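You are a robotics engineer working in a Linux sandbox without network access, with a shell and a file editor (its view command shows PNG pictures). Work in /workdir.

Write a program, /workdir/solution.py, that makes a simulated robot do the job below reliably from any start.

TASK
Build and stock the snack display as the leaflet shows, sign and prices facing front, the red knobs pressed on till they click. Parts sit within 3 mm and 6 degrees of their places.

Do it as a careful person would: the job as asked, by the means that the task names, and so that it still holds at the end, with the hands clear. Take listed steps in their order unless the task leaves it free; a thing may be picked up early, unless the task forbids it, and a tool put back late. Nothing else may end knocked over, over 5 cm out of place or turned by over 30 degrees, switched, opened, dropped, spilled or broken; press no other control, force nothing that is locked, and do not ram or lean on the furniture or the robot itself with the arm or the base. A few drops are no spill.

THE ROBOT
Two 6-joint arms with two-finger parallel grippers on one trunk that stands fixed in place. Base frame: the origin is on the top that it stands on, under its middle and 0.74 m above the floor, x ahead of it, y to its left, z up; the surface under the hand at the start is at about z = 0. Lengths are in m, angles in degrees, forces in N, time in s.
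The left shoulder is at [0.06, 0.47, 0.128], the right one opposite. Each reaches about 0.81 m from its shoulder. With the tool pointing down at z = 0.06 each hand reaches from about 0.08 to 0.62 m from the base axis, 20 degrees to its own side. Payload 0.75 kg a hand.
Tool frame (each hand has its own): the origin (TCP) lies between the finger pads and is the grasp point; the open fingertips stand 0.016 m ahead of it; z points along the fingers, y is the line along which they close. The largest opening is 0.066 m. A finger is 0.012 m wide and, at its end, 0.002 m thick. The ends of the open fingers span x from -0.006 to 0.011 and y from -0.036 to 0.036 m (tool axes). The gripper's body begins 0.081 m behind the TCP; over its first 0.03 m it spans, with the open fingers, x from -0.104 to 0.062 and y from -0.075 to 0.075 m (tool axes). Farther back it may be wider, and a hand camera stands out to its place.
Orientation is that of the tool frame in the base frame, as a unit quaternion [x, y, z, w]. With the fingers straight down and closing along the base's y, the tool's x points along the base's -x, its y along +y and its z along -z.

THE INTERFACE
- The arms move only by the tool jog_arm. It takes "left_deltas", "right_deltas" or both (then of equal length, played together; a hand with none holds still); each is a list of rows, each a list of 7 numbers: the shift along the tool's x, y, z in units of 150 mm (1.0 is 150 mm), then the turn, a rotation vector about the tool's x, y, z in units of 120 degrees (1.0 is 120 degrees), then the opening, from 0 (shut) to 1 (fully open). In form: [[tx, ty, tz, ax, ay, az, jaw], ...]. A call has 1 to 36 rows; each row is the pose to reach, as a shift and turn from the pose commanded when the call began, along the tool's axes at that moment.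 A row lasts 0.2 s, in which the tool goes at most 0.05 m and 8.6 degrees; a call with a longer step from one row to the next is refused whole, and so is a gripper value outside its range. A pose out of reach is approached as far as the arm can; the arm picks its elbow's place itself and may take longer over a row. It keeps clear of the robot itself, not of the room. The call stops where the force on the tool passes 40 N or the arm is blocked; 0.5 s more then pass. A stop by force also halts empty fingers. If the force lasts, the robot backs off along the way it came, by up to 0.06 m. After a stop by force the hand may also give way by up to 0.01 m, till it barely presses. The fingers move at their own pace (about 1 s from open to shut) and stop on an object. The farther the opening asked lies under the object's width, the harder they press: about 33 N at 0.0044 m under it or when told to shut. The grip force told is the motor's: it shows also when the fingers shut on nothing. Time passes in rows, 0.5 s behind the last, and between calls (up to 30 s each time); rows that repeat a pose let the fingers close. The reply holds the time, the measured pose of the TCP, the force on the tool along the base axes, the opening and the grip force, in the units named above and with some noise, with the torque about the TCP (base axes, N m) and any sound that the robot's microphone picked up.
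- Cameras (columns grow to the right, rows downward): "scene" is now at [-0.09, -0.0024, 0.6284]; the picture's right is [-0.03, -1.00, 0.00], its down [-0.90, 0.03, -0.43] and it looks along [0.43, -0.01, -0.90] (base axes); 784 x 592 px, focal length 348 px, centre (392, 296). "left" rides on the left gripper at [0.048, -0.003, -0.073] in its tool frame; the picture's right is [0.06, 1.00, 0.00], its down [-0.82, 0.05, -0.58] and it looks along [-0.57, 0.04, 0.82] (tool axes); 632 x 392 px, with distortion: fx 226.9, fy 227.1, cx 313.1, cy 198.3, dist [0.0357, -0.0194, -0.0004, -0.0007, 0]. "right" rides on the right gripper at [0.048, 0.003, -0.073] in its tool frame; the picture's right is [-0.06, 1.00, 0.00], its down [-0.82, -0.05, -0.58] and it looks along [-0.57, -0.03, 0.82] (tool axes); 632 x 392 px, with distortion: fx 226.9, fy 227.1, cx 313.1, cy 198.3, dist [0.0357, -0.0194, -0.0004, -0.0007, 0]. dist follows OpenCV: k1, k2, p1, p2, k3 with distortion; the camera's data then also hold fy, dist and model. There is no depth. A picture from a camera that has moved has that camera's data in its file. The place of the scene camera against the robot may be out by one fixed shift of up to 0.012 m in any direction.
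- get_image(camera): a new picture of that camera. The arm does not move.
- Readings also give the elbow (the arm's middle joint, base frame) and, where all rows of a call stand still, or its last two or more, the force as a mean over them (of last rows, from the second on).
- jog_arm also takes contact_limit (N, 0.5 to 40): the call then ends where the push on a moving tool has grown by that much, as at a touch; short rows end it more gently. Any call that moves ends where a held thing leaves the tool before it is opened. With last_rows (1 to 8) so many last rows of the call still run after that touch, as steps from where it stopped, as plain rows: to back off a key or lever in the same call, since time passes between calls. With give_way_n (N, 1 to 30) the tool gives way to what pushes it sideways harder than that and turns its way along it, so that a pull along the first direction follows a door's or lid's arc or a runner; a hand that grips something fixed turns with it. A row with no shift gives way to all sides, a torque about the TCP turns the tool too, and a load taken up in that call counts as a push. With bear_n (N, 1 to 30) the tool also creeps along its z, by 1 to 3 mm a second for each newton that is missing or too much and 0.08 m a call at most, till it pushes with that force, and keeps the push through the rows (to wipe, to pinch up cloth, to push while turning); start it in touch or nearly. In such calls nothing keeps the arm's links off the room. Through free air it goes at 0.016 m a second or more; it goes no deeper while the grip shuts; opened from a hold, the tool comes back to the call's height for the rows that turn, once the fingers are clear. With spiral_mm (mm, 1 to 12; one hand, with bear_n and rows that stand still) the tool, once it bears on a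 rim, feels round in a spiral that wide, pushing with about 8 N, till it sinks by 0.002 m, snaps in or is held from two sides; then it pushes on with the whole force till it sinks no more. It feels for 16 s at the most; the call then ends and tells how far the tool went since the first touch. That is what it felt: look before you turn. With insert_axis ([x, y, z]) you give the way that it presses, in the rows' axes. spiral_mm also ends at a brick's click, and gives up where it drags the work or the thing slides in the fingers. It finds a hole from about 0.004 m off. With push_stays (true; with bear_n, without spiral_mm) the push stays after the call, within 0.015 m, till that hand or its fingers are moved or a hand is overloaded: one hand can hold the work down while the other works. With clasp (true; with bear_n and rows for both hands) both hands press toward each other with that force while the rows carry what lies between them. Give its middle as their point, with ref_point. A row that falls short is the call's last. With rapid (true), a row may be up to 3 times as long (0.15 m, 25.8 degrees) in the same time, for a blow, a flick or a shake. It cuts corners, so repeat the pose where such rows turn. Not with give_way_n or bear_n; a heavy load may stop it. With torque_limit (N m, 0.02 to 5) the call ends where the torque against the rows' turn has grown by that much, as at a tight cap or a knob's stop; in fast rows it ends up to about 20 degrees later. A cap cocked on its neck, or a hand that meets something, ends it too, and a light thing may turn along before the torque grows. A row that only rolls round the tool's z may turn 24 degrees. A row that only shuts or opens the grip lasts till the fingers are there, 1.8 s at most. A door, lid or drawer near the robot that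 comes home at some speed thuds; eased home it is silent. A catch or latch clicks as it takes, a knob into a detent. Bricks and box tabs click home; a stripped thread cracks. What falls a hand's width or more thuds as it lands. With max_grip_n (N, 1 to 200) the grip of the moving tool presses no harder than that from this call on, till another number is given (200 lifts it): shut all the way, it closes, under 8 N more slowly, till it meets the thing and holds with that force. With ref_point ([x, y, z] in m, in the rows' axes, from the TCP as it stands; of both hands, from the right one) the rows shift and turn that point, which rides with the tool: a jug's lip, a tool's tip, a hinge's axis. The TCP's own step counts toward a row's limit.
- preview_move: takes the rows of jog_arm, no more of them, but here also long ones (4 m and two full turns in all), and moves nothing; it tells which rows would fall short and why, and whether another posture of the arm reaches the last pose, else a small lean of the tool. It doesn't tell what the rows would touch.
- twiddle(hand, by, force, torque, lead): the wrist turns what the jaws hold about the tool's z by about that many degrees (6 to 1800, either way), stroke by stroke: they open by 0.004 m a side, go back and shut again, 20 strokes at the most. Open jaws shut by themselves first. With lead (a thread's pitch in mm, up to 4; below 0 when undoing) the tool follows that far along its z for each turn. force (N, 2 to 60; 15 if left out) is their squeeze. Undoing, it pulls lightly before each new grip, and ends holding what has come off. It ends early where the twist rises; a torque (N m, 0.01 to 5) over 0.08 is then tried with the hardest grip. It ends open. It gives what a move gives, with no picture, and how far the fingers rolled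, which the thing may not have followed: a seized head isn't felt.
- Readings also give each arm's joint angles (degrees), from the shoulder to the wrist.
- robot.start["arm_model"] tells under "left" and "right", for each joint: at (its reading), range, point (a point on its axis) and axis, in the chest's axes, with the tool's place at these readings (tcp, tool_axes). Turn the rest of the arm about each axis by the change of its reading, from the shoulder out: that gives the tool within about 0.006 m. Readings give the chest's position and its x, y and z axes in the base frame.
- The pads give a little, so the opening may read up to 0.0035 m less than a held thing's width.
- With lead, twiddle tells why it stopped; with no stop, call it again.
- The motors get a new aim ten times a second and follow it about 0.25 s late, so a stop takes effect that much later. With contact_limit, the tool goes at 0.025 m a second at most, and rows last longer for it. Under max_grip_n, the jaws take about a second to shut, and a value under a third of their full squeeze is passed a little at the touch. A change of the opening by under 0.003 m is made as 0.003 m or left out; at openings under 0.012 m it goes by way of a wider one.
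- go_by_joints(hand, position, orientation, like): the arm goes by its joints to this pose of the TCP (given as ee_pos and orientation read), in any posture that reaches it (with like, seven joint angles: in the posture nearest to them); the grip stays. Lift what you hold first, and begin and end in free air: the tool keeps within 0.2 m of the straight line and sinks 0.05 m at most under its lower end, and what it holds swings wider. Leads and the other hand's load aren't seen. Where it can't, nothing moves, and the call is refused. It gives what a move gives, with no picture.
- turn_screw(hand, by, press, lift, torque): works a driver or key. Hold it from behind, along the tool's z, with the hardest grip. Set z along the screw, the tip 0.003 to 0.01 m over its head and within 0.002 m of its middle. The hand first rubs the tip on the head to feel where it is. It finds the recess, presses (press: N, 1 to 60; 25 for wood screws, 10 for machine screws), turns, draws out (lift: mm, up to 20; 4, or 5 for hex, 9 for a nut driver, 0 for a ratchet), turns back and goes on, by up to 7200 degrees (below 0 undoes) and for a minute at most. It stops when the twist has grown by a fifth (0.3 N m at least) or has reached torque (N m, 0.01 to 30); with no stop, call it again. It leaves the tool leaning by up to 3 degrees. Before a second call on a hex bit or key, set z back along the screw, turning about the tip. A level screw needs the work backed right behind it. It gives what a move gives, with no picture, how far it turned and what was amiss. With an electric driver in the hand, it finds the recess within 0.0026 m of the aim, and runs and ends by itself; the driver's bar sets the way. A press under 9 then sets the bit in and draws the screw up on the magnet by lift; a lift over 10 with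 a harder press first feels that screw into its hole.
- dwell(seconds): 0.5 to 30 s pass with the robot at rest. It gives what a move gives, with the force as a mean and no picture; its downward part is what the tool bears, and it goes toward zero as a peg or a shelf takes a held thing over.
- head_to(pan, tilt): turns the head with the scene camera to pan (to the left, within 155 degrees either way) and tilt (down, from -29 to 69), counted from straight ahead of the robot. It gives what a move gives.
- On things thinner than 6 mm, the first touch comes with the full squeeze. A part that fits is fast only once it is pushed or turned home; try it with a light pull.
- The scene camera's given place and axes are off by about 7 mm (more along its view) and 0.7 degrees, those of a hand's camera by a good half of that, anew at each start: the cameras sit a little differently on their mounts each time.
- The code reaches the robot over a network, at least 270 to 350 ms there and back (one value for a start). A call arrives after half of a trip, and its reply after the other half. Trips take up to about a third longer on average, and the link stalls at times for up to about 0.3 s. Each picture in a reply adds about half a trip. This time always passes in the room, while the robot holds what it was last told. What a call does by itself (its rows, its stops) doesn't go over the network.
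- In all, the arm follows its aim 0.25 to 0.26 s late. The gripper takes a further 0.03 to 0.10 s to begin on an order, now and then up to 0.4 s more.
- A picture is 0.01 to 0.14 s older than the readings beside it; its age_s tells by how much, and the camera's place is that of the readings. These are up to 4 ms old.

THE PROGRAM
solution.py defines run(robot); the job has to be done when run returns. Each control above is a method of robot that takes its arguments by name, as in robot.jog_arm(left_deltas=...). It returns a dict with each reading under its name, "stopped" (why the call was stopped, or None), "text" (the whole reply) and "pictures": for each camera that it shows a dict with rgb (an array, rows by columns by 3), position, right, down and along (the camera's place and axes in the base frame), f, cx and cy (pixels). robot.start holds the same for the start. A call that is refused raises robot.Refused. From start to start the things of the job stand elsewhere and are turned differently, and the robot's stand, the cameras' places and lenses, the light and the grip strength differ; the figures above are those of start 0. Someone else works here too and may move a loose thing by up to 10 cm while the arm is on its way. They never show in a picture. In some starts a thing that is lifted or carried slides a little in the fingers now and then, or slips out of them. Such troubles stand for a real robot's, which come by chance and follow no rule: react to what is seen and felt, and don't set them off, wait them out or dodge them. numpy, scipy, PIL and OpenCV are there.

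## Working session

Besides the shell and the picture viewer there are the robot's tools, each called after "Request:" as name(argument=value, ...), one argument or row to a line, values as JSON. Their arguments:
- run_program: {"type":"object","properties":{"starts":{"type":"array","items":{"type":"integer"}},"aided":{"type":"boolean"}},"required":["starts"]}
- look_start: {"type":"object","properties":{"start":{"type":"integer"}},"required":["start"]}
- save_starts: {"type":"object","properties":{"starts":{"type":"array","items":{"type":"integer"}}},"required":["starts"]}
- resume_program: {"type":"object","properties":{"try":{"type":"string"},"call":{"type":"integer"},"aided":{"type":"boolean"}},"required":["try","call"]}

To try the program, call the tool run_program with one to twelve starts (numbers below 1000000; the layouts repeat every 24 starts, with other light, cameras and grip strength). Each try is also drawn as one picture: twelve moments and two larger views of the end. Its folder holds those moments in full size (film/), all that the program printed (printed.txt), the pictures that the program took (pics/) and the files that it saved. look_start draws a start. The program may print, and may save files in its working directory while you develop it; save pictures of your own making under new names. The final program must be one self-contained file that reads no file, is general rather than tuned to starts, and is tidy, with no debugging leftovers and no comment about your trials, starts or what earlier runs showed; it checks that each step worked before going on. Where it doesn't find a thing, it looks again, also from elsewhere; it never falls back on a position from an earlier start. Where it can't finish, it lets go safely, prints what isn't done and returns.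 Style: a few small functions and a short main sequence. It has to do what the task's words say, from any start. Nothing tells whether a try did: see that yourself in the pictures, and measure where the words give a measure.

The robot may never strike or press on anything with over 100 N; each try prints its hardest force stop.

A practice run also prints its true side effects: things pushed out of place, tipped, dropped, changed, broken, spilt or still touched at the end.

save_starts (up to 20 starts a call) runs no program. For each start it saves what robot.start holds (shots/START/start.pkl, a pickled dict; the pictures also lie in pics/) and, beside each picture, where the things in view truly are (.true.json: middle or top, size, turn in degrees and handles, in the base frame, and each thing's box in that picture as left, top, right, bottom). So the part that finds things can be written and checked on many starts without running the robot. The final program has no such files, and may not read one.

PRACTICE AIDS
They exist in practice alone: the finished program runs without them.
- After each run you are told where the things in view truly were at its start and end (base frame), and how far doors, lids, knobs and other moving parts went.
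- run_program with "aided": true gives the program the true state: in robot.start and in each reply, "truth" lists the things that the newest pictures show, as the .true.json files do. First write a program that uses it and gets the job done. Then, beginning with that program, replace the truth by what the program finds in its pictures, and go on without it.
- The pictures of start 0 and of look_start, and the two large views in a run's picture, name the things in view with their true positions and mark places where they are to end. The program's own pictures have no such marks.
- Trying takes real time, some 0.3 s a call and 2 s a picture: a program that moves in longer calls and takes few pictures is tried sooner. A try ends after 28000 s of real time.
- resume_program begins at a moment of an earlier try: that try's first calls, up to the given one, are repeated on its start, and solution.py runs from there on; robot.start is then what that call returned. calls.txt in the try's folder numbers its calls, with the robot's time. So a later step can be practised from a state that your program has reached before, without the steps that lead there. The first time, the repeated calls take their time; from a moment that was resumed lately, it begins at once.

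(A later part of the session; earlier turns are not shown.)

```bash
cd /workdir && cat src/h_job.py
```

```text
# ---------------------------------------------------------------- the job

class Seat:
    """Where a part goes in. Its mouth lies amid one or two points (mm) of the parts that bear it; it sinks by depth from there."""

    def __init__(self, name, kind, bearers, depth, colour=None):
        self.name, self.kind, self.bearers, self.depth, self.colour = name, kind, bearers, depth * MM, colour
        self.part = None

    def points(self):
        return np.array([carry(seat.part.pose(), np.array([point]) * MM)[0] for seat, point in self.bearers])

    def mouth(self, world):
        points, T = self.points(), world.plinth.pose()
        along = T[:3, :3].T @ (points[-1] - points[0])
        T[:3, 3] = points.mean(0)
        return T @ spin(Z, np.arctan2(along[Y], along[X] + 1e-9))

    def ready(self):
        return not self.part and all(seat.part for seat, _ in self.bearers)

    def takes(self, part):
        return part.kind == self.kind and self.colour in (None, part.colour) and not part.seated

    def home(self, world):
        return self.mouth(world) @ shift(z=-self.depth)


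def leaflet_steps(world):
    """The seats, in the order of the leaflet."""
    plinth, hands = Seat('plinth', 'plinth', [], 0), {'left': -1, 'right': 1}
    plinth.part = world.plinth
    masts = [Seat(f'{name} mast', 'mast', [(plinth, (s * MAST_X, MAST_Y, PLATE))], SOCKET) for name, s in hands.items()]
    header = Seat('header', 'header', [(mast, (0, 0, 208)) for mast in masts], 65.5)
    knobs = [Seat(f'{name} knob', 'knob', [(mast, (0, 0, 208))], 10) for name, mast in zip(hands, masts)]
    risers = [Seat(f'{name} riser', 'riser', [(plinth, (s * PEG_X, REAR_ROW, 36))], 14) for name, s in hands.items()]
    shelves = {'lower': Seat('lower shelf', 'shelf', [(plinth, (s * PEG_X, FRONT_ROW, 36)) for s in (-1, 1)], 14),
               'upper': Seat('upper shelf', 'shelf', [(riser, (0, 0, 54)) for riser in risers], 14)}
    bags = [Seat(f'{row} {colour} bag', 'bag', [(shelves[row], (COLUMNS[colour] + s * 26, 0, 24)) for s in (-1, 1)], 16, colour)
            for row in ('upper', 'lower') for colour in ('green', 'pink', 'blue')]
    tags = [Seat(f'{colour} tag', 'tag', [(plinth, (x, TAG_ROW, PLATE))], 12, colour) for colour, x in COLUMNS.items()]
    return masts + [header] + knobs + risers + list(shelves.values()) + bags + tags


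DOWN, AWKWARD, CLEAR = -np.eye(3)[Z], 8, 0.5
LOOKOUTS = np.array([(x, y, 0.02) for x in (0.1, 0.3, 0.52) for y in (-0.38, -0.13, 0.13, 0.38)])


def choose(world, seat):
    """The part for a seat, and its next move."""
    moves, trouble = [], Trouble(f'no {seat.kind} is to be seen')
    for part in filter(seat.takes, world.known()):
        try:
            moves.append((part, plan_move(world, part, seat.home(world), seat.depth + 8 * MM)))
        except Trouble as error:
            trouble = error
    if not moves:
        raise trouble
    return min(moves, key=lambda entry: entry[1].cost)


def next_move(world, seat):
    """Where all parts for a seat are hemmed in, a neighbour has to be moved first."""
    clearings = [make_room(world, part) for part in filter(seat.takes, world.known())]
    return clearings[0] if clearings and all(clearings) else choose(world, seat)


def foresee(world, seats):
    """Builds in thought. Returns a part that the display would be in the way of by its turn, with a move that prevents it."""
    future, seats = copy.deepcopy((world, seats))
    for seat in seats:
        waiting = list(filter(seat.takes, future.known()))
        if not (waiting and seat.ready()):
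            continue
        part, cost = waiting[0], np.inf
        with contextlib.suppress(Trouble):
            part, move = choose(future, seat)
            cost = move.cost
        if cost > AWKWARD:
            with contextlib.suppress(Trouble):
                real = world.parts[future.parts.index(part)]
                early = plan_move(world, real, seat.home(future), seat.depth + 8 * MM, Room.of(future, [part]))
                if early.cost < min(cost - 2, FAR_FETCHED):
                    return real, early
        part.local, part.seated, seat.part = seat.home(future), True, part
    return None


def sits(part, home):
    """A seat holds a part from all sides, so what tells most is whether it has gone down."""
    off, tilt = carry(inv(home), part.middle()[None])[0] - part.shape.middle, step_of(inv(home) @ part.pose())[3:]
    return -8 * MM < off[Z] < 4 * MM and norm(off[:2]) < 5 * MM and norm(tilt[:2 + bool(part.shape.turns)]) < 8 * DEG


class Insertion:
    """Rolls a held part into its seat; where it stands on the rim, lifts it and tries again a little aside, or from another side."""

    def __init__(self, job, arm, seat, turn):
        self.job, self.world, self.arm, self.part, self.seat, self.turn = job, job.world, arm, arm.load, seat, turn
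        self.supports = list(dict.fromkeys([self.world.plinth] + [bearer.part for bearer, _ in seat.bearers]))
        self.aside = np.eye(4)
        self.way = self.entries()[0]

    def entries(self):
        """The ways in for the part as it lies in the fingers now."""
        arm, T = self.arm, self.place(shift(z=-self.seat.depth))
        palm, pads = arm_gaps(Room.of(self.world, [self.part]), arm.side, inverse(arm.side, T), arm.grip.width)
        if palm < -MM or pads < -3 * MM or excess(readings(self.world, arm.side, T)) > DEG:
            raise Trouble(f'the {self.part} has shifted in the fingers')
        return best_entries(self.world, arm.side, self.part, arm.grip.width, self.place)

    def place(self, T):
        """The pose of the hand that holds the part at T over the mouth."""
        return self.seat.mouth(self.world) @ self.aside @ T @ self.turn @ inv(self.part.local)

    def where(self):
        return step_of(inv(self.seat.mouth(self.world) @ self.aside) @ self.part.pose() @ inv(self.turn))

    def height(self):
        """How far the highest point of the part's foot is over the mouth."""
        off, points, (half_x, half_y) = self.where(), self.seat.points(), TIPS[self.part.kind][:2]
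        return off[Z] + abs(off[3]) * half_y * MM + abs(off[4]) * max(half_x * MM, norm(points[-1] - points[0]) / 2)

    def look(self):
        verdicts = self.job.look(self.arm, self.part, *self.supports)
        if {verdicts.get(support) for support in self.supports} - {None} == {False} and self.where()[Z] > 0:
            before = self.seat.points()
            self.job.glance()
            if norm(self.seat.points() - before).max() > 8 * MM:
                raise Trouble(f'the place for the {self.part} is not where it was')

    def come_over(self):
        """Stops nearby, where the load and the fingers hide least of the seat."""
        arm, world, T = self.arm, self.world, self.place(shift(z=10 * MM) @ self.way[0])
        route, best = Route(world, arm.side, arm.grip.width, self.part), (-1, T)
        route.floor = 0
        for offset in [np.zeros(3)] + [np.r_[at, z] * MM for z in (5, 35) for radius in (22, 45) for at in disc(radius, corners=8)]:
            poses = shift(*np.outer([1, 0.6, 0.3], offset).T) @ T
            if within_limits(readings(world, arm.side, poses)).all() and np.all(route.gaps(inverse(arm.side, poses)) > [15 * MM, 10 * MM, 6 * MM]):
                sight = np.sqrt(world.sight(arm.side, poses[0], self.supports, self.seat.points())).sum() / (1 + 4 * norm(offset))
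                best = max(best, (sight, poses[0]), key=lambda option: option[0])
        arm.travel(best[1])
        self.look()

    def line_up(self, extra=0.0):
        """Comes down to the mouth the way the entry goes on, which takes up the joints' slack."""
        arm, lift = self.arm, shift(z=max(0, 6 * MM + extra - self.where()[Z])) @ self.arm.tool.pose()
        first, second = (self.place(shift(z=extra) @ T) for T in self.way[:2])
        arm.must_follow(arm.line(lift, 5 * MM) + arm.line(first, start=lift) + [arm.tool.reading_for(second)], 0.6, ease=False)
        if not extra:
            self.look()
        return norm(self.where()[:3] - self.way[1, :3, 3]) < 2.2 * MM

    def roll_in(self):
        for k, station in enumerate(self.way[2:], 2):
            if self.arm.step(self.place(station), free=k == 2) or self.where()[Z] > max(station[Z, 3] + 5 * MM, -1.5 * MM):
                break
        self.look()
        return self.height() < -3.5 * MM and norm(self.where()[:2]) < 5 * MM

    def sink(self):
        """Goes down in stages for as long as the part is seen to follow; the last bit it falls by itself."""
        self.aside, depth = np.eye(4), self.seat.depth
        for stage in range(5):
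            before = self.height()
            goal = max(before - (12 + 30 * stage) * MM, -depth - MM)
            self.arm.follow(self.arm.line(self.place(shift(z=goal))), 0.7, ease=False, free=False, contact_limit=25)
            self.look()
            if self.height() < 4.5 * MM - depth or (stage and self.height() > before - 1.5 * MM):
                break
        return self.height() < -min(depth / 2, 12 * MM) and norm(self.where()[:2]) < 5 * MM

    def click(self):
        """Presses harder and harder till the click is heard, and eases off."""
        for force in (14, 20, 26, 32):
            if not self.arm.clicked:
                self.arm.press(force)
        self.arm.press(1, 20)
        if not self.arm.clicked:
            self.look()
        return self.arm.clicked or self.where()[Z] < -9 * MM

    def run(self):
        self.come_over()
        for attempt in range(8):
            if attempt % 2 == 0:
                ways = self.entries()
                self.way = ways[attempt // 2 % len(ways)]
                self.line_up(8 * MM)
            self.aside = shift(*RANDOM.normal(0, 0.25 * MM * min(attempt, 5), 3) * [1, 1, 0.6])
            any(self.line_up() for _ in range(3))
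            hooked = self.roll_in()
            if (hooked or self.arm.clicked) and self.click() if self.part.kind == 'knob' else hooked and self.sink():
                return
        raise Trouble(f'the {self.part} does not go in')


class Job:
    def __init__(self, robot):
        self.robot, start = robot, robot.start
        self.world = World({side: joints_in(start, side) for side in SIDES}, start['pictures'])
        self.arms = {side: Arm(robot, self.world, side) for side in SIDES}
        self.seats, self.upset = leaflet_steps(self.world), False
        for side in SIDES:
            self.world.align_camera(self.world.picture(side, start['pictures'][side]))

    def snap(self, camera):
        return self.world.picture(camera, self.robot.get_image(camera=camera)['pictures'][camera])

    def look(self, arm, *subjects):
        """Takes a picture from a hand, and tells which of the subjects are where they are thought to be."""
        for part in subjects:
            if part is arm.load:
                part.loosen(SLIP / 64, arm.tool.pose())
            else:
                part.loosen(doubt(0.3, 0.15, 0.15, 0.2) if part.parent else doubt(0.3, 0, 0, 0.2), shift(*part.middle()))
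        return self.world.track(self.snap(arm.side), subjects)

    def check(self, arm, part):
        if self.look(arm, part).get(part) is False:
            part.doubted = True
            raise Trouble(f'the {part} is not where it was')

    def glance(self):
        """Checks the loose parts with the scene camera, and finds those that have moved."""
        world, picture = self.world, self.snap('scene')
        for part in world.loose():
            part.loosen(doubt(0.5, 0, 0, 0.3), shift(*part.middle()))
        verdicts = world.track(picture, world.loose())
        for part in world.parts:
            if not part.parent and not verdicts.get(part) and (part in verdicts or not part.known):
                detect(world, picture, part)
            if part is world.plinth and not world.leaflet:
                world.leaflet = find_leaflet(world, picture)

    def survey(self):
        for arm in self.arms.values():
            arm.park()
        self.glance()

    def views(self, target, count, toward=None):
        """Takes a hand to views of a point, one after the other; the nearer hand goes first."""
        for side in sorted(SIDES, key=lambda side: norm(shoulder(side) - target)):
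            for T in viewpoints(self.world, side, target, count, toward):
                arm = self.use(side)
                arm.travel(T)
                yield arm

    def search(self, part):
        """Looks from a hand where a part was seen last, and then all over the table."""
        last = part.middle() * [1, 1, 0.2]
        for target in [last, last] + sorted(LOOKOUTS, key=lambda lookout: norm(lookout - last)):
            for arm in itertools.islice(self.views(target, 1), 1):
                picture = self.snap(arm.side)
                mark = self.world.track(picture, [part]).get(part) or 0
                mark = detect(self.world, picture, part, max(0.45, mark + 0.03)) or mark
                if mark > CLEAR and norm(part.middle() - arm.tool.pose()[:3, 3]) < 0.26 + self.world.floor():
                    part.doubted, part.searches = False, 0
                    return
        part.known, part.doubted, part.searches = False, True, part.searches + 1
        raise Trouble(f'the {part} is not to be found')

    def read_print(self, part):
        views = self.views(part.middle(), 2, part.pose()[:3, Y])
        while part.print_votes < 1 and (arm := next(views, None)):
            self.check(arm, part)
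        if part.print_votes < 0.3:
            part.doubted = True
            raise Trouble(f'the print on the {part} is not to be seen')

    def begin(self):
        """Finds all parts, and looks at the plinth from several sides, which tells how the arms' readings are off."""
        for arm in self.arms.values():
            arm.rise()
        self.robot.head_to(pan=0, tilt=58)
        self.survey()
        if not self.world.plinth.known:
            raise Trouble('the plinth is not to be seen')
        for arm in self.views(self.world.plinth.middle(), 3):
            self.check(arm, self.world.plinth)
        self.find_all()

    def find_all(self):
        """Searches for the parts that are in doubt or unseen, the tallest first."""
        for part in sorted(self.world.parts, key=lambda part: -part.shape.middle[Z]):
            if not part.parent and (part.doubted or not part.known) and part.searches < 2:
                with contextlib.suppress(Trouble):
                    self.search(part)

    def use(self, side):
        """Gets the other arm out of the way of this one."""
        self.arms['left' if side == 'right' else 'right'].park()
        return self.arms[side]

    def pick(self, arm, part, move):
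        def grasp(back=0.0):
            return part.pose() @ move.pick_turn @ move.grip.pose @ shift(z=-back)

        facing = part.pose()[:3, Y]
        part.tried[arm.side, move.grip] += 1
        arm.fingers(opening_for(move.grip.width, PICK_PLAY))
        arm.travel(grasp(move.grip.back))
        self.check(arm, part)
        if facing @ part.pose()[:3, Y] < 0.9 and part.shape.turns:
            raise Trouble(f'the {part} is turned another way')
        if norm(arm.tool.pose()[:3, 3] - grasp(move.grip.back)[:3, 3]) > 25 * MM:
            arm.must_follow(arm.line(grasp(move.grip.back)))
            self.check(arm, part)
        arm.approach(grasp(), grasp()[:3, Z] * move.grip.back, 1.8 * MM)
        arm.take(part, move)
        arm.must_follow(arm.line(shift(z=LIFT * (2.2 if part.pose()[Z, 3] > 0.14 else 1)) @ arm.tool.pose()))
        self.look(arm, part)

    def set_down(self, arm, move):
        """Leaves the load at a spot on the table."""
        def over(height):
            return shift(z=height) @ move.spot @ move.put_turn @ inv(part.local)

        part = arm.load
        arm.travel(over(LIFT))
        self.look(arm, part)
        arm.approach(over(3 * MM), DOWN * 15 * MM, 4 * MM, ease=False)
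        arm.step(over(-2 * MM), free=False)
        arm.release(PICK_PLAY)
        part.turn(inv(move.put_turn))
        part.loosen(doubt(1.5, 1.5, 3, 2))
        T = part.pose()
        part.pin(None, shift(*T[:2, 3]) @ spin(Z, np.arctan2(T[Y, X], T[X, X])), doubt(50, 0.2, 0.15, 50))
        arm.back_off()
        self.check(arm, part)

    def shift_part(self, part, move):
        arm = self.use(move.side)
        self.pick(arm, part, move)
        self.set_down(arm, move)
        part.tried[arm.side, move.grip] -= 1

    def insert(self, arm, seat, turn):
        """Brings the load into its seat; one that leaves the fingers right there may have fallen in."""
        part = arm.load
        try:
            Insertion(self, arm, seat, turn).run()
        except Trouble:
            if arm.load or norm(part.pose()[:3, 3] - seat.home(self.world)[:3, 3]) > seat.depth + 15 * MM:
                raise
            part.known, part.doubted = True, False
        self.leave(arm, part, seat)

    def leave(self, arm, part, seat):
        """Lets go of a part in its seat, and checks that it sits there; a knob's click is proof of that."""
        world = self.world
        arm.release(widest_play(world, arm.side, part, arm.grip))
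        part.reset(world.plinth, inv(world.plinth.pose()) @ seat.home(world), doubt(0.4, 0.4, 0.3, 0.5))
        part.seated, seat.part = True, part
        arm.back_off()
        if not (arm.clicked and part.kind == 'knob'):
            self.verify(arm, seat)

    def verify(self, arm, seat):
        """Looks at a seat, from up to three sides; a part that does not sit there counts as loose again."""
        world, part, verdicts = self.world, seat.part, []
        for arm in itertools.chain([arm], itertools.islice(self.views(part.middle(), 2), 2)):
            part.loosen(doubt(1, 6, 2, 2))
            verdicts.append(self.look(arm, part, world.plinth).get(part))
            if verdicts[-1] and sits(part, seat.home(world)):
                break
        else:
            if set(verdicts) != {None}:
                part.attach(None)
                part.seated, part.doubted, seat.part = False, not verdicts[-1], None
                raise Trouble(f'the {part} does not sit in its place')
        part.reset(world.plinth, inv(world.plinth.pose()) @ seat.home(world), doubt(0.4, 0.4, 0.3, 0.5))

    def prepare(self):
        """Moves those parts beforehand that the display would be in the way of."""
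        for part in self.world.loose():
            if part.kind in PRINTS:
                self.read_print(part)
        for _ in range(8):
            if not (early := foresee(self.world, self.seats)):
                return
            self.shift_part(*early)
            self.glance()

    def install(self, seat):
        """Brings a part to a seat, setting it down to grip it anew as often as that takes."""
        if seat.part:
            return
        self.glance()
        if not any(map(seat.takes, self.world.known())):
            self.search(next(filter(seat.takes, self.world.parts)))
        for _ in range(6):
            if seat.kind in PRINTS:
                self.read_print(next(filter(seat.takes, self.world.known())))
            part, move = next_move(self.world, seat)
            if move.spot is None:
                arm = self.use(move.side)
                self.pick(arm, part, move)
                self.insert(arm, seat, move.put_turn)
                return
            self.shift_part(part, move)
        raise Trouble(f'the {seat.kind} does not get nearer to its place')

    def recover(self):
        """Empties the hands, and finds out anew where everything is."""
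        for arm in self.arms.values():
            arm.settle()
        self.glance()
        self.survey()
        for arm in self.arms.values():
            if arm.load:
                self.set_down(arm, plan_rest(self.world, arm.load, [arm.present_use()]))
        self.find_all()

    def persist(self, step, *arguments, tries=4):
        """Tries a step till it works, and tells whether it did."""
        for _ in range(tries):
            try:
                if self.upset:
                    self.recover()
                    self.upset = False
                step(*arguments)
                return True
            except (Trouble, self.robot.Refused, ValueError, ArithmeticError) as trouble:
                print(f'Trouble: {trouble}')
                self.upset = True
        return False

    def build(self):
        for seat in self.seats:
            if self.world.rearranged:
                self.persist(self.prepare)
                self.world.rearranged = False
            if not self.persist(self.install, seat, tries=8):
                return

    def finish(self):
        """Leaves the hands empty and clear, and tells what is not done."""
        if not self.persist(self.survey):
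            for arm in self.arms.values():
                with contextlib.suppress(Trouble, self.robot.Refused):
                    arm.let_down()
        missing = [seat.name for seat in self.seats if not seat.part]
        print('Not in place: ' + ', '.join(missing) if missing else 'The display is built and stocked.')


def run(robot):
    job = Job(robot)
    if job.persist(job.begin):
        job.build()
    job.finish()
```

```bash
cd /workdir && cat src/a_geometry.py && cat src/e_world.py
```

```text
"""Builds and stocks the snack display.

All parts are known solids. Their outlines are fitted to the pictures, and one Kalman filter keeps the
poses of the parts together with the errors of the arms and cameras. Every part is then picked, measured
in the fingers, lined up over its seat, let in and checked, in the order of the leaflet.
"""
import collections
import contextlib
import copy
import functools
import itertools

import cv2
import numpy as np
from scipy.spatial.transform import Rotation

MM, DEG = 0.001, np.pi / 180
X, Y, Z = 0, 1, 2
RANDOM = np.random.default_rng(1)


class Trouble(Exception):
    """A step did not work."""


# ---------------------------------------------------------------- poses (4 x 4, also in stacks)

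def spin(axis, angle):
    T = np.zeros(np.shape(angle) + (4, 4)) + np.eye(4)
    i, j = (axis + 1) % 3, (axis + 2) % 3
    T[..., i, i] = T[..., j, j] = np.cos(angle)
    T[..., j, i], T[..., i, j] = np.sin(angle), -np.sin(angle)
    return T


def shift(x=0.0, y=0.0, z=0.0):
    p = np.stack(np.broadcast_arrays(x, y, z), -1)
    T = np.zeros(p.shape[:-1] + (4, 4)) + np.eye(4)
    T[..., :3, 3] = p
    return T


def pose(rotation, position):
    T = shift(*position)
    T[:3, :3] = rotation.as_matrix()
    return T


def inv(T):
    U = T.copy()
    U[..., :3, :3] = np.swapaxes(T[..., :3, :3], -1, -2)
    U[..., :3, 3:] = -U[..., :3, :3] @ T[..., :3, 3:]
    return U


def carry(T, points):
    return points @ np.swapaxes(T[..., :3, :3], -1, -2) + T[..., None, :3, 3]


def motion(step):
    """The pose reached by a shift and a rotation vector."""
    T = shift(*np.moveaxis(step[..., :3], -1, 0))
    T[..., :3, :3] = Rotation.from_rotvec(step[..., 3:]).as_matrix()
    return T


def step_of(T):
    return np.concatenate([T[..., :3, 3], Rotation.from_matrix(T[..., :3, :3]).as_rotvec()], -1)


def adjoint(T):
    """Takes a small motion from the axes of T into the axes that T is given in."""
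    R = T[:3, :3]
    return np.block([[R, np.cross(T[:3, 3], R.T).T], [np.zeros((3, 3)), R]])


def norm(v):
    return np.linalg.norm(v, axis=-1)


def unit(v):
    return v / (norm(v)[..., None] + 1e-12)


# ---------------------------------------------------------------- the arms

SIDES = {'left': 1.0, 'right': -1.0}
UPPER_ARM, CRANK, FOREARM, HAND = np.hypot(0.3, 0.06), np.arctan2(0.06, 0.3), 0.3, 0.1998
JOINT_AXES = (Z, Y, Y, Z, Y, Z)
JOINT_LOW = np.array([-55, -60, 26, -168, 12, -172]) * DEG
JOINT_HIGH = np.array([74.5, 66, 146, 168, 118, 172]) * DEG
AT_A_PINCH = np.array([0, 0, 14, 0, 0, 0]) * DEG
OPENING = 0.066


def shoulder(side):
    return np.array([0.06, 0.47 * SIDES[side], 0.128])


def links(side, q):
    """The frames of the six joints and of the tool."""
    offsets = (shoulder(side), (0, 0, 0), (0.06, 0, 0.3), (0, 0, FOREARM), (0, 0, 0), (0, 0, 0))
    frames = [np.eye(4)]
    for k, (offset, axis) in enumerate(zip(offsets, JOINT_AXES)):
        frames.append(frames[-1] @ shift(*offset) @ spin(axis, q[..., k] * (-SIDES[side] if axis == Z else 1)))
    return frames[1:] + [frames[-1] @ shift(z=HAND)]


def forward(side, q):
    return links(side, q)[-1]


def inverse(side, T):
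    """The joint angles for tool poses; beyond the arm's length, those of the stretched arm."""
    wrist = T[..., :3, 3] - HAND * T[..., :3, Z] - shoulder(side)
    heading = np.arctan2(wrist[..., Y], wrist[..., X])
    cosine = np.clip((norm(wrist) ** 2 - UPPER_ARM ** 2 - FOREARM ** 2) / (2 * UPPER_ARM * FOREARM), -1, 1)
    elbow = np.arccos(cosine)
    lift = np.arctan2(norm(wrist[..., :2]), wrist[..., Z]) - np.arctan2(FOREARM * np.sin(elbow), UPPER_ARM + FOREARM * cosine)
    M = spin(Y, -lift - elbow) @ spin(Z, -heading) @ T
    mirror = -SIDES[side]
    return np.stack([mirror * heading, lift - CRANK, elbow + CRANK, mirror * np.arctan2(M[..., Y, Z], M[..., X, Z]),
                     np.arccos(np.clip(M[..., Z, Z], -1, 1)), mirror * np.arctan2(M[..., Z, Y], -M[..., Z, X])], -1)


def joint_motions(side, q):
    """Column k: the motion, in base axes, of all that joint k carries."""
    return np.stack([adjoint(frame)[:, 3 + axis] * (-SIDES[side] if axis == Z else 1)
                     for frame, axis in zip(links(side, q), JOINT_AXES)], 1)


def excess(q):
    """How far a posture is beyond a joint's limit, folded up too tightly, or with the wrist too near the waist's axis."""
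    radius = UPPER_ARM * np.sin(q[..., 1] + CRANK) + FOREARM * np.sin(q[..., 1] + q[..., 2])
    beyond = np.maximum(JOINT_LOW - q, q - JOINT_HIGH - AT_A_PINCH).max(-1)
    return np.max([beyond, q[..., 2] + q[..., 4] - 230 * DEG, (0.07 - radius) / FOREARM], 0)


def within_limits(q):
    return excess(q) < 0


# ---------------------------------------------------------------- the things in the room, and the survey that finds them

def balls(rows):
    return np.array(rows, float) * MM


PALM_BALLS = balls([(-2, y, -92, 21) for y in (-60, -36, -12, 12, 36, 60)] + [
    (-14, 0, -113, 31), (20, 0, -97, 12), (34, 0, -85, 9), (52, 0, -82, 13), (-74, 0, -112, 29), (-98, 0, -112, 28),
    (-50, 0, -122, 22), (-5, 0, -155, 40), (0, 0, -200, 42)])
FINGER_BALLS = balls([(x, 1, 15, 1) for x in (1, 5, 9.5)] + [(x, 2.9, 8, 2.3) for x in (-1, 4.5, 10)]
                     + [(x, 5, 0, 3.5) for x in (-2.5, 4, 10.5)] + [(x, 7.5, -10, 5) for x in (-5, 3, 11)]
                     + [(x, 10.8, -22, 7) for x in (-7.5, 2, 11.5)] + [(x, 14, -35, 9.5) for x in (-11, 1, 12)]
                     + [(x, 18, z, 13) for x in (-16, 0, 15) for z in (-52, -68)])
BODY_BLOCKS = np.array([post(45, 0, 30), post(38, 0, 700)]
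                       + [b for s in (-1, 1) for b in (post(101, 0, 75, 60, s * 470), post(70, 0, 165, 60, s * 470), block(160, 110, 0, 60, -70, s * 470))])
RESTING = {kind: [np.eye(4)] + [spin(axis, angle * DEG) for axis, angle in others] for kind, others in {
    'plinth': (), 'mast': [(X, 91)], 'header': [(X, 90)], 'knob': [(X, 82)], 'riser': [(X, 90)],
    'shelf': [(X, 90)], 'bag': [(X, 90), (Y, 90)], 'tag': [(X, 90), (Y, 90)]}.items()}


# Half the thickness, a printed and a bare patch (x and z, mm) of the front, and the mix of colours that the ink raises.
PRINTS = {'tag': (7, (np.r_[-11:12:2], (18, 20, 22, 24)), (np.r_[-11:12:2], (7, 9, 11))),
          'header': (3, (np.r_[-44:45:4], (37, 40, 43, 46)), (np.r_[-80:-61:3, 62:81:3], (41, 44, 47)))}
INKS = {'yellow': (1, -1, 0), 'pink': (-1, 1, 0), 'green': (0, -1, 1), 'blue': (1, 0, -1)}
SLIP = np.diag(np.square([4 * MM, 0.5 * MM, 4 * MM, 1.5 * DEG, 6 * DEG, 1.5 * DEG]))
PALM = slice(len(PALM_BALLS))
FINGERS, LINKS = slice(PALM.stop, PALM.stop + 2 * len(FINGER_BALLS)), slice(-11, -2)
COARSE = [0, 5, 9, 11, 13, 14, -6, -8, -10]


def finger_frames(width):
    return [shift(y=width / 2), np.diag([1.0, -1, 1, 1]) @ shift(y=width / 2)]


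def arm_balls(side, q, width):
    """Middles and radii of balls that hold an arm; the palm's come first, then the fingers', then the links'."""
    frames = links(side, q)
    hand = np.vstack([PALM_BALLS[:, :3]] + [carry(T, FINGER_BALLS[:, :3]) for T in finger_frames(width)])
    forearm, upper = np.outer(np.linspace(0, 0.26, 7), [0, 0, 1]), np.outer([0.29, 0.22, 0.15, 0.08], [0, 0, 1])
    return (np.concatenate([carry(frames[-1], hand), carry(frames[2], forearm), carry(frames[1], upper)], -2),
            np.r_[PALM_BALLS[:, 3], FINGER_BALLS[:, 3], FINGER_BALLS[:, 3], np.full(11, 0.04)])


def lay(shape, T):
    """Shifts a turned shape so that it rests on the table, its middle over the origin."""
    middle = carry(T, shape.middle[None])[0]
    return shift(-middle[X], -middle[Y], -carry(T, shape.corners)[:, Z].min()) @ T


class Camera(Frame):
    def __init__(self, belief, parent, data, cov):
        self.nominal = (inv(parent.pose()) if parent else np.eye(4)) @ pose_of_picture(data)
        super().__init__(belief, parent, self.nominal, cov)
        self.view, self.gain = View(data, self), np.ones(3, np.float32)


class World:
    def __init__(self, joints, pictures):
        self.belief = belief = Filter()
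        self.tools = {side: Tool(belief, side, joints[side]) for side in SIDES}
        self.widths = dict.fromkeys(SIDES, OPENING)
        self.cameras = {side: Camera(belief, tool, pictures[side], doubt(3, 4, 0.4, 0.4)) for side, tool in self.tools.items()}
        self.cameras['scene'] = Camera(belief, None, pictures['scene'], doubt(8, 10, 0.7, 0.7))
        self.parts = [Part(belief, *entry) for entry in KIT]
        self.plinth, self.leaflet, self.rearranged = self.parts[0], None, False

    def known(self, but=()):
        return [part for part in self.parts if part.known and part not in but]

    def loose(self):
        return [part for part in self.known() if not part.parent]

    def floor(self):
        """The height that hands have to travel at, as parts not yet found may stand anywhere."""
        return max([0.075] + [part.shape.corners[:, Z].max() for part in self.parts if not part.known])

    def picture(self, name, data):
        camera = self.cameras[name]
        picture = Picture(data, camera)
        if camera.parent:
            camera.parent.move_to(inverse(name, pose_of_picture(data) @ inv(camera.nominal)))
        else:
            camera.local, camera.nominal = pose_of_picture(data) @ inv(camera.nominal) @ camera.local, pose_of_picture(data)
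            self.cover_robot(picture)
        return picture

    def align_camera(self, picture):
        """Finds how a hand's camera sits on its mount, from the outline of the fingers."""
        tool = picture.camera.parent
        M, rows, cov = self.belief.relation(tool, picture.camera)
        fit = Fit(picture, fingers(self.widths[tool.side]), 'dark', M, cov + doubt(1.5, 1.5, 0.2, 0.2))
        if fit.count and fit.edges > 0.7:
            damping = np.linalg.inv(np.eye(6) + fit.information @ doubt(0.5, 0.5, 0.5, 0.5))
            self.belief.update(rows, damping @ fit.information, damping @ fit.pull)

    def cover_robot(self, picture):
        """Marks the pixels of the scene picture that the robot may fill."""
        M = inv(picture.camera.pose())
        for side, tool in self.tools.items():
            middles, radii = arm_balls(side, tool.q, self.widths[side])
            for seen, radius in zip(carry(M, middles), radii):
                if seen[Z] > 0.1:
                    cv2.circle(picture.covered, picture.project(seen).astype(int), int(picture.focal * (radius + 0.012) / seen[Z]), 1, -1)
        for x, y, z, dx, dy, dz, radius in np.delete(BODY_BLOCKS, 1, 0):
            corners = faces_of(prism(rect(2 * dx, 2 * dy, x, y, radius) / MM, 0, 2 * dz / MM))[0].reshape(-1, 3)
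            cv2.fillConvexPoly(picture.covered, cv2.convexHull(picture.project(carry(M, corners)).astype(np.int32)), 1)

    def screens(self, picture, part, reach=0.4):
        """The convex solids that may stand between the camera and a part."""
        C, found = picture.camera.pose(), []
        for other in self.known([part]):
            N = inv(other.pose()) @ C
            if norm(other.middle() - part.middle()) < reach:
                axes = np.vstack([np.eye(3), -np.eye(3)])
                found += [(np.c_[axes, axes @ b[:3] + np.tile(b[3:6], 2)], N, -0.4 * MM) for b in other.shape.blocks]
        tool = picture.camera.parent
        if tool:
            found += [(planes, picture.camera.local, 0.7 * MM) for planes in fingers(self.widths[tool.side], True).planes]
        return found

    def outline(self, view, part):
        return Outline(view, part.shape, inv(view.camera.pose()) @ part.pose(), self.screens(view, part))

    def sight(self, side, T, parts, points):
        """How much of the parts a hand's camera would see around each of the points, with the hand at T."""
        tool = self.tools[side]
        here, tool.q = tool.q, tool.reading_for(T)
        seen = np.vstack([carry(part.pose(), self.outline(self.cameras[side].view, part).points) for part in parts])
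        tool.q = here
        return np.exp(-norm(seen - points[:, None]) / (35 * MM)).sum(1)

    def fit(self, picture, part):
        M, _, cov = self.belief.relation(part, picture.camera)
        return Fit(picture, part.shape, part.colour, M, cov, self.screens(picture, part))

    def thorough_fit(self, picture, part):
        """Allows that the part has slid in the fingers, or that the hand is off, where that makes for a much better fit."""
        fit, tool = self.fit(picture, part), picture.camera.parent
        for frame, cov in [(part, SLIP), (part, 4 * SLIP)] if part.parent is tool else [(tool, doubt(2, 2, 0.5, 0.5))]:
            if fit.merit < 0.74:
                before = self.belief.cov.copy()
                frame.loosen(cov, tool.pose())
                if (wider := self.fit(picture, part)).merit > fit.merit + 0.07:
                    fit = wider
                else:
                    self.belief.cov = before
        return fit

    def accept(self, picture, part, fit):
        self.belief.update(self.belief.relation(part, picture.camera)[1], fit.information, fit.pull)
        if part.kind in PRINTS and not part.parent and picture.camera.parent:
            part.print_votes += self.print_vote(picture, part)
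            if part.print_votes < 0:
                part.print_votes *= -1
                part.turn(spin(Z, np.pi))

    def print_vote(self, picture, part):
        """Above 0 where the face in view, printed or bare, agrees with the believed front."""
        M, (y, *patches) = inv(picture.camera.pose()) @ part.pose(), PRINTS[part.kind]
        eye = inv(M)[:3, 3]
        front, squareness, inks = -np.sign(eye[Y]), abs(unit(eye - part.shape.middle)[Y]), []
        for xs, zs in patches:
            seen = carry(M, np.stack(np.meshgrid(xs, -front * y, zs), -1).reshape(-1, 3) * MM)
            shown = picture.shows(picture.project(seen))
            for planes, N, margin in self.screens(picture, part):
                shown &= ~behind(planes, N[:3, 3], carry(N, seen), margin + 2 * MM)
            if shown.mean() < 0.6 or squareness < 0.25:
                return 0.0
            inks.append(np.log(lookup(picture.rgb, picture.project(seen[shown])[None])[0].mean(0) + 8) @ INKS[part.colour])
        return front * np.clip((inks[0] - inks[1] - 0.09) / 0.09, -1, 1) * min(0.16 * squareness / (eye @ eye), 1.5)

    def track(self, picture, subjects=()):
        """Fits the known parts in view; tells for each whether it is there, or leaves it out where the picture cannot tell."""
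        views, verdicts = [], {}
        for part in self.known():
            outline = self.outline(picture, part)
            if len(outline) > 15 and (part in subjects or len(outline) > min(0.3 * outline.whole, 80)):
                views.append((len(outline) * (2 if part in subjects else 1), part))
        parts = [part for _, part in sorted(views, key=lambda view: -view[0])]
        parts = [part for k, part in enumerate(parts) if k < 8 or part in subjects or not picture.camera.parent]
        for part in parts + [part for part in parts if part in subjects]:
            if not verdicts.get(part) and (verdict := self.confirm(picture, part, part in subjects and picture.camera.parent)) is not None:
                verdicts[part] = verdict
        return verdicts

    def confirm(self, picture, part, thorough=False):
        """Takes in the fit of a part if it is there, and tells how clear that is; None where the picture cannot tell."""
        fit = (self.thorough_fit if thorough else self.fit)(picture, part)
        if fit.count and fit.edges > (0.42 if fit.paint > 0.25 or part.kind == 'plinth' else 0.58) and fit.surprise < 40:
            self.accept(picture, part, fit)
            return fit.edges * min(1, 0.5 + fit.shown)
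        return False if fit.count > 25 and fit.shown > 0.2 else None


def on_table(picture, pixels):
    C = picture.camera.pose()
    rays = np.c_[(pixels - picture.centre) / picture.focal, np.ones(len(pixels))] @ C[:3, :3].T
    return C[:3, 3] - rays * C[Z, 3] / rays[:, 2:]


def find_leaflet(world, picture):
    """Fits a white sheet that leans back on its long edge, and returns the pixels of the ends of that edge with the lean."""
    def pixels(sheets, points):
        x, y, turn, lean, width = sheets.T
        T = inv(picture.camera.pose()) @ shift(x, y) @ spin(Z, turn - 90 * DEG) @ spin(X, -lean)
        return picture.project(carry(T, width[:, None, None] * np.c_[points[:, 0], 0 * points[:, 0], points[:, 1] + 0.355]))

    def whiteness(sheets, *rings):
        at = pixels(sheets, np.vstack(rings))
        return np.where(picture.shows(at), lookup(white, at), 0.4).mean(1)

    def ring(grown):
        corners = rect(1 + 2 * grown, 0.71 + 2 * grown)
        return np.linspace(corners, np.roll(corners, 1, 0), 14).reshape(-1, 2)

    white = picture.tint('white').copy()
    for part in world.known():
        erase(white, picture, part.hulls(), 0.4 * (part is not world.plinth))
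    usual, leeway = np.array([0.5, 0, 0, 30 * DEG, 0.41]), np.array([0.08, 0.3, 5 * DEG, 4 * DEG, 0.015])
    mean, spread = np.zeros(5), np.eye(5)
    for band in np.geomspace(0.12, 0.012, 10):
        cloud = RANDOM.multivariate_normal(mean, spread, 1500, method='cholesky')
        sheets = usual + cloud * leeway
        marks = whiteness(sheets, ring(-band), ring(-band / 2), ring(-0.15)) - whiteness(sheets, ring(band / 2), ring(band))
        best = cloud[np.argsort(0.004 * (cloud ** 2).sum(1) - marks)[:50]]
        mean, spread = best.mean(0), 1.5 * np.cov(best.T) + 0.1 * spread
    if marks.max() < 0.25:
        return None
    sheet = usual + mean * leeway
    return pixels(sheet[None], np.array([[-0.5, -0.355], [0.5, -0.355]]))[0], sheet[3]


def leaflet_block(world):
    """The pose and block that hold the leaning leaflet."""
    foot, lean = world.leaflet
    left, right = on_table(world.cameras['scene'].view, foot)
    T = shift(*(left + right) / 2) @ spin(Z, np.arctan2(*(right - left)[1::-1])) @ spin(X, 3 * DEG - lean)
    return T, block(norm(right - left) / MM + 16, 150, -5, 320, y=72)


def free_table(world, step):
    """A grid over the table top."""
    grid = np.stack(np.meshgrid(np.arange(-0.08, 0.72, step), np.arange(-0.62, 0.62, step), [0]), -1).reshape(-1, 3)
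    if world.leaflet:
        T, b = leaflet_block(world)
        local = carry(inv(T), grid)
        grid = grid[(abs(local[:, X]) > b[3] + 0.2 * local[:, Y]) | (local[:, Y] < -0.012)]
    return grid


def likely_poses(picture, evidence, shape, rest, grid):
    """The places and turns on the table in which the shape, resting in a given way, covers the most evidence."""
    M, rest, found, chosen = inv(picture.camera.pose()), lay(shape, rest), [], []
    samples = shape.points[RANDOM.choice(len(shape.points), 60)] * 0.85 + shape.middle * 0.15
    evidence = evidence - 0.8 * cv2.blur(evidence.clip(0), (int(1500 * np.ptp(shape.corners, axis=0)[Y]) + 15,) * 2)
    middles = picture.project(carry(M, grid + carry(rest, shape.middle[None])))
    near = lookup(cv2.dilate(cv2.blur(evidence, (3, 3)), np.ones((9, 9))), middles[:len(middles) // 2 * 2].reshape(2, -1, 2)).ravel() > 0.2
    places = RANDOM.permutation(grid[:len(near)][near & picture.shows(middles[:len(near)])])[:2500]
    turns = np.arange(0, (1, 360, 180)[shape.turns if rest[Z, Z] > 0.9 else 1], 10) * DEG
    for T in spin(Z, turns) @ rest if len(places) else ():
        pixels = picture.project(carry(M, places[:, None] + carry(T, samples)))
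        marks = (lookup(evidence, pixels) * picture.shows(pixels)).mean(1)
        found += [(marks[i], shift(*places[i]) @ T) for i in np.argsort(-marks)[:60]]
    for mark, T in sorted(found, key=lambda entry: -entry[0]):
        if mark < 0.02 or len(chosen) == 6:
            break
        if all(norm(carry(T, shape.middle[None]) - carry(U, shape.middle[None])) > 0.018 or norm(step_of(inv(U) @ T)[3:]) > 25 * DEG for U in chosen):
            chosen.append(T)
    return chosen if rest[Z, Z] > 0.9 else chosen[:4] + [T @ inv(rest) @ spin(Z, np.pi) @ rest for T in chosen[:4]]


def erase(image, picture, hulls, value=0):
    for hull in hulls:
        ring = cv2.convexHull(picture.project(carry(inv(picture.camera.pose()), hull)).round().astype(np.int32))
        cv2.fillConvexPoly(image, ring, value)
        cv2.polylines(image, [ring], True, value, 3)


def ground(world, points):
    """The height of the table or of the plinth under points."""
    over = abs(carry(inv(world.plinth.pose()), points)[:, :2]) < world.plinth.shape.blocks[0, 3:5]
    return over.all(1) * world.plinth.known * PLATE * MM


def unexplained(world, picture, part):
    """How much each pixel looks like the part, and is not taken up by another part or by the leaflet's paper."""
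    evidence = (picture.tint(part.colour) - picture.tint('table')).clip(0)
    for other in world.known([part, world.plinth] if part.doubted else [part]):
        erase(evidence, picture, other.hulls())
    if world.leaflet and part.colour == 'white':
        T, b = leaflet_block(world)
        erase(evidence, picture, [carry(T, np.array([(x, 0, z) for x in (-b[3], b[3]) for z in (0, 2 * b[5])]))])
    return evidence


def sightings(world, picture, part):
    """Fits of the part to what is unexplained in a picture, each with a mark; a doubted part may have tipped over."""
    positive, screens = unexplained(world, picture, part), world.screens(picture, part, np.inf)
    evidence = positive + (picture.tint(part.colour) - picture.tint('table')).clip(None, 0)
    C, _, shaky = world.belief.relation(picture.camera, None)
    grid = free_table(world, 0.008 if part is world.plinth else 0.004)
    if part.known and not (part.doubted and picture.camera.parent):
        grid = grid[norm(grid - part.middle() * [1, 1, 0]) < 0.14]
    if part is not world.plinth:
        grid[:, Z] = ground(world, grid)
    for rest in RESTING[part.kind][:None if part.doubted else 1]:
        for T in likely_poses(picture, evidence, part.shape, rest, grid):
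            if part is world.plinth and part.known and T[:3, X] @ part.pose()[:3, X] < 0:
                T = T @ spin(Z, np.pi)
            A, B = adjoint(inv(T) @ shift(*carry(T, part.shape.middle[None])[0])), adjoint(inv(T) @ C)
            fit = Fit(picture, part.shape, part.colour, inv(C) @ T, A @ doubt(4, 1, 0.4, 7) @ A.T + B @ shaky @ B.T / 2, screens, 200)
            if fit.count and fit.outline.outer.any():
                fresh = lookup(positive, (fit.outline.pixels - 2 * fit.outline.normals)[None])[0][fit.outline.outer].mean()
                yield fit.edges * min(1, 1.5 * fresh) * min(1, 0.4 + fit.shown), fit


def detect(world, picture, part, least=0.45):
    """Looks for a part anywhere on the table, and tells how clear the find is. A part thought to be in the same place is not."""
    mark, fit = max(sightings(world, picture, part), key=lambda entry: entry[0], default=(0, None))
    if mark < least:
        return 0
    T = picture.camera.pose() @ fit.pose
    rest = min((lay(part.shape, R) for R in RESTING[part.kind]), key=lambda R: norm(R[Z, :3] - T[Z, :3]))
    turn, middle = T[:3, :3] @ rest[:3, :3].T, carry(T, part.shape.middle[None])
    height = 0 if part is world.plinth else ground(world, middle)[0]
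    part.stand(shift(*middle[0, :2], height) @ spin(Z, np.arctan2(turn[Y, X], turn[X, X])) @ rest, 30, 20)
    world.accept(picture, part, retarget(fit, inv(picture.camera.pose()) @ part.pose()))
    room = Room([(part.pose(), b) for b in part.shape.blocks])
    for other in world.loose():
        if other not in (part, world.plinth) and room.gaps(carry(other.pose(), other.shape.points)).min() < -5 * MM:
            other.known = False
    world.rearranged = True
    return mark


def retarget(fit, M):
    """States a fit's finding relative to another prior pose."""
    fit.pull = fit.pull - fit.information @ (fit.step - step_of(inv(M) @ fit.pose))
    return fit
```

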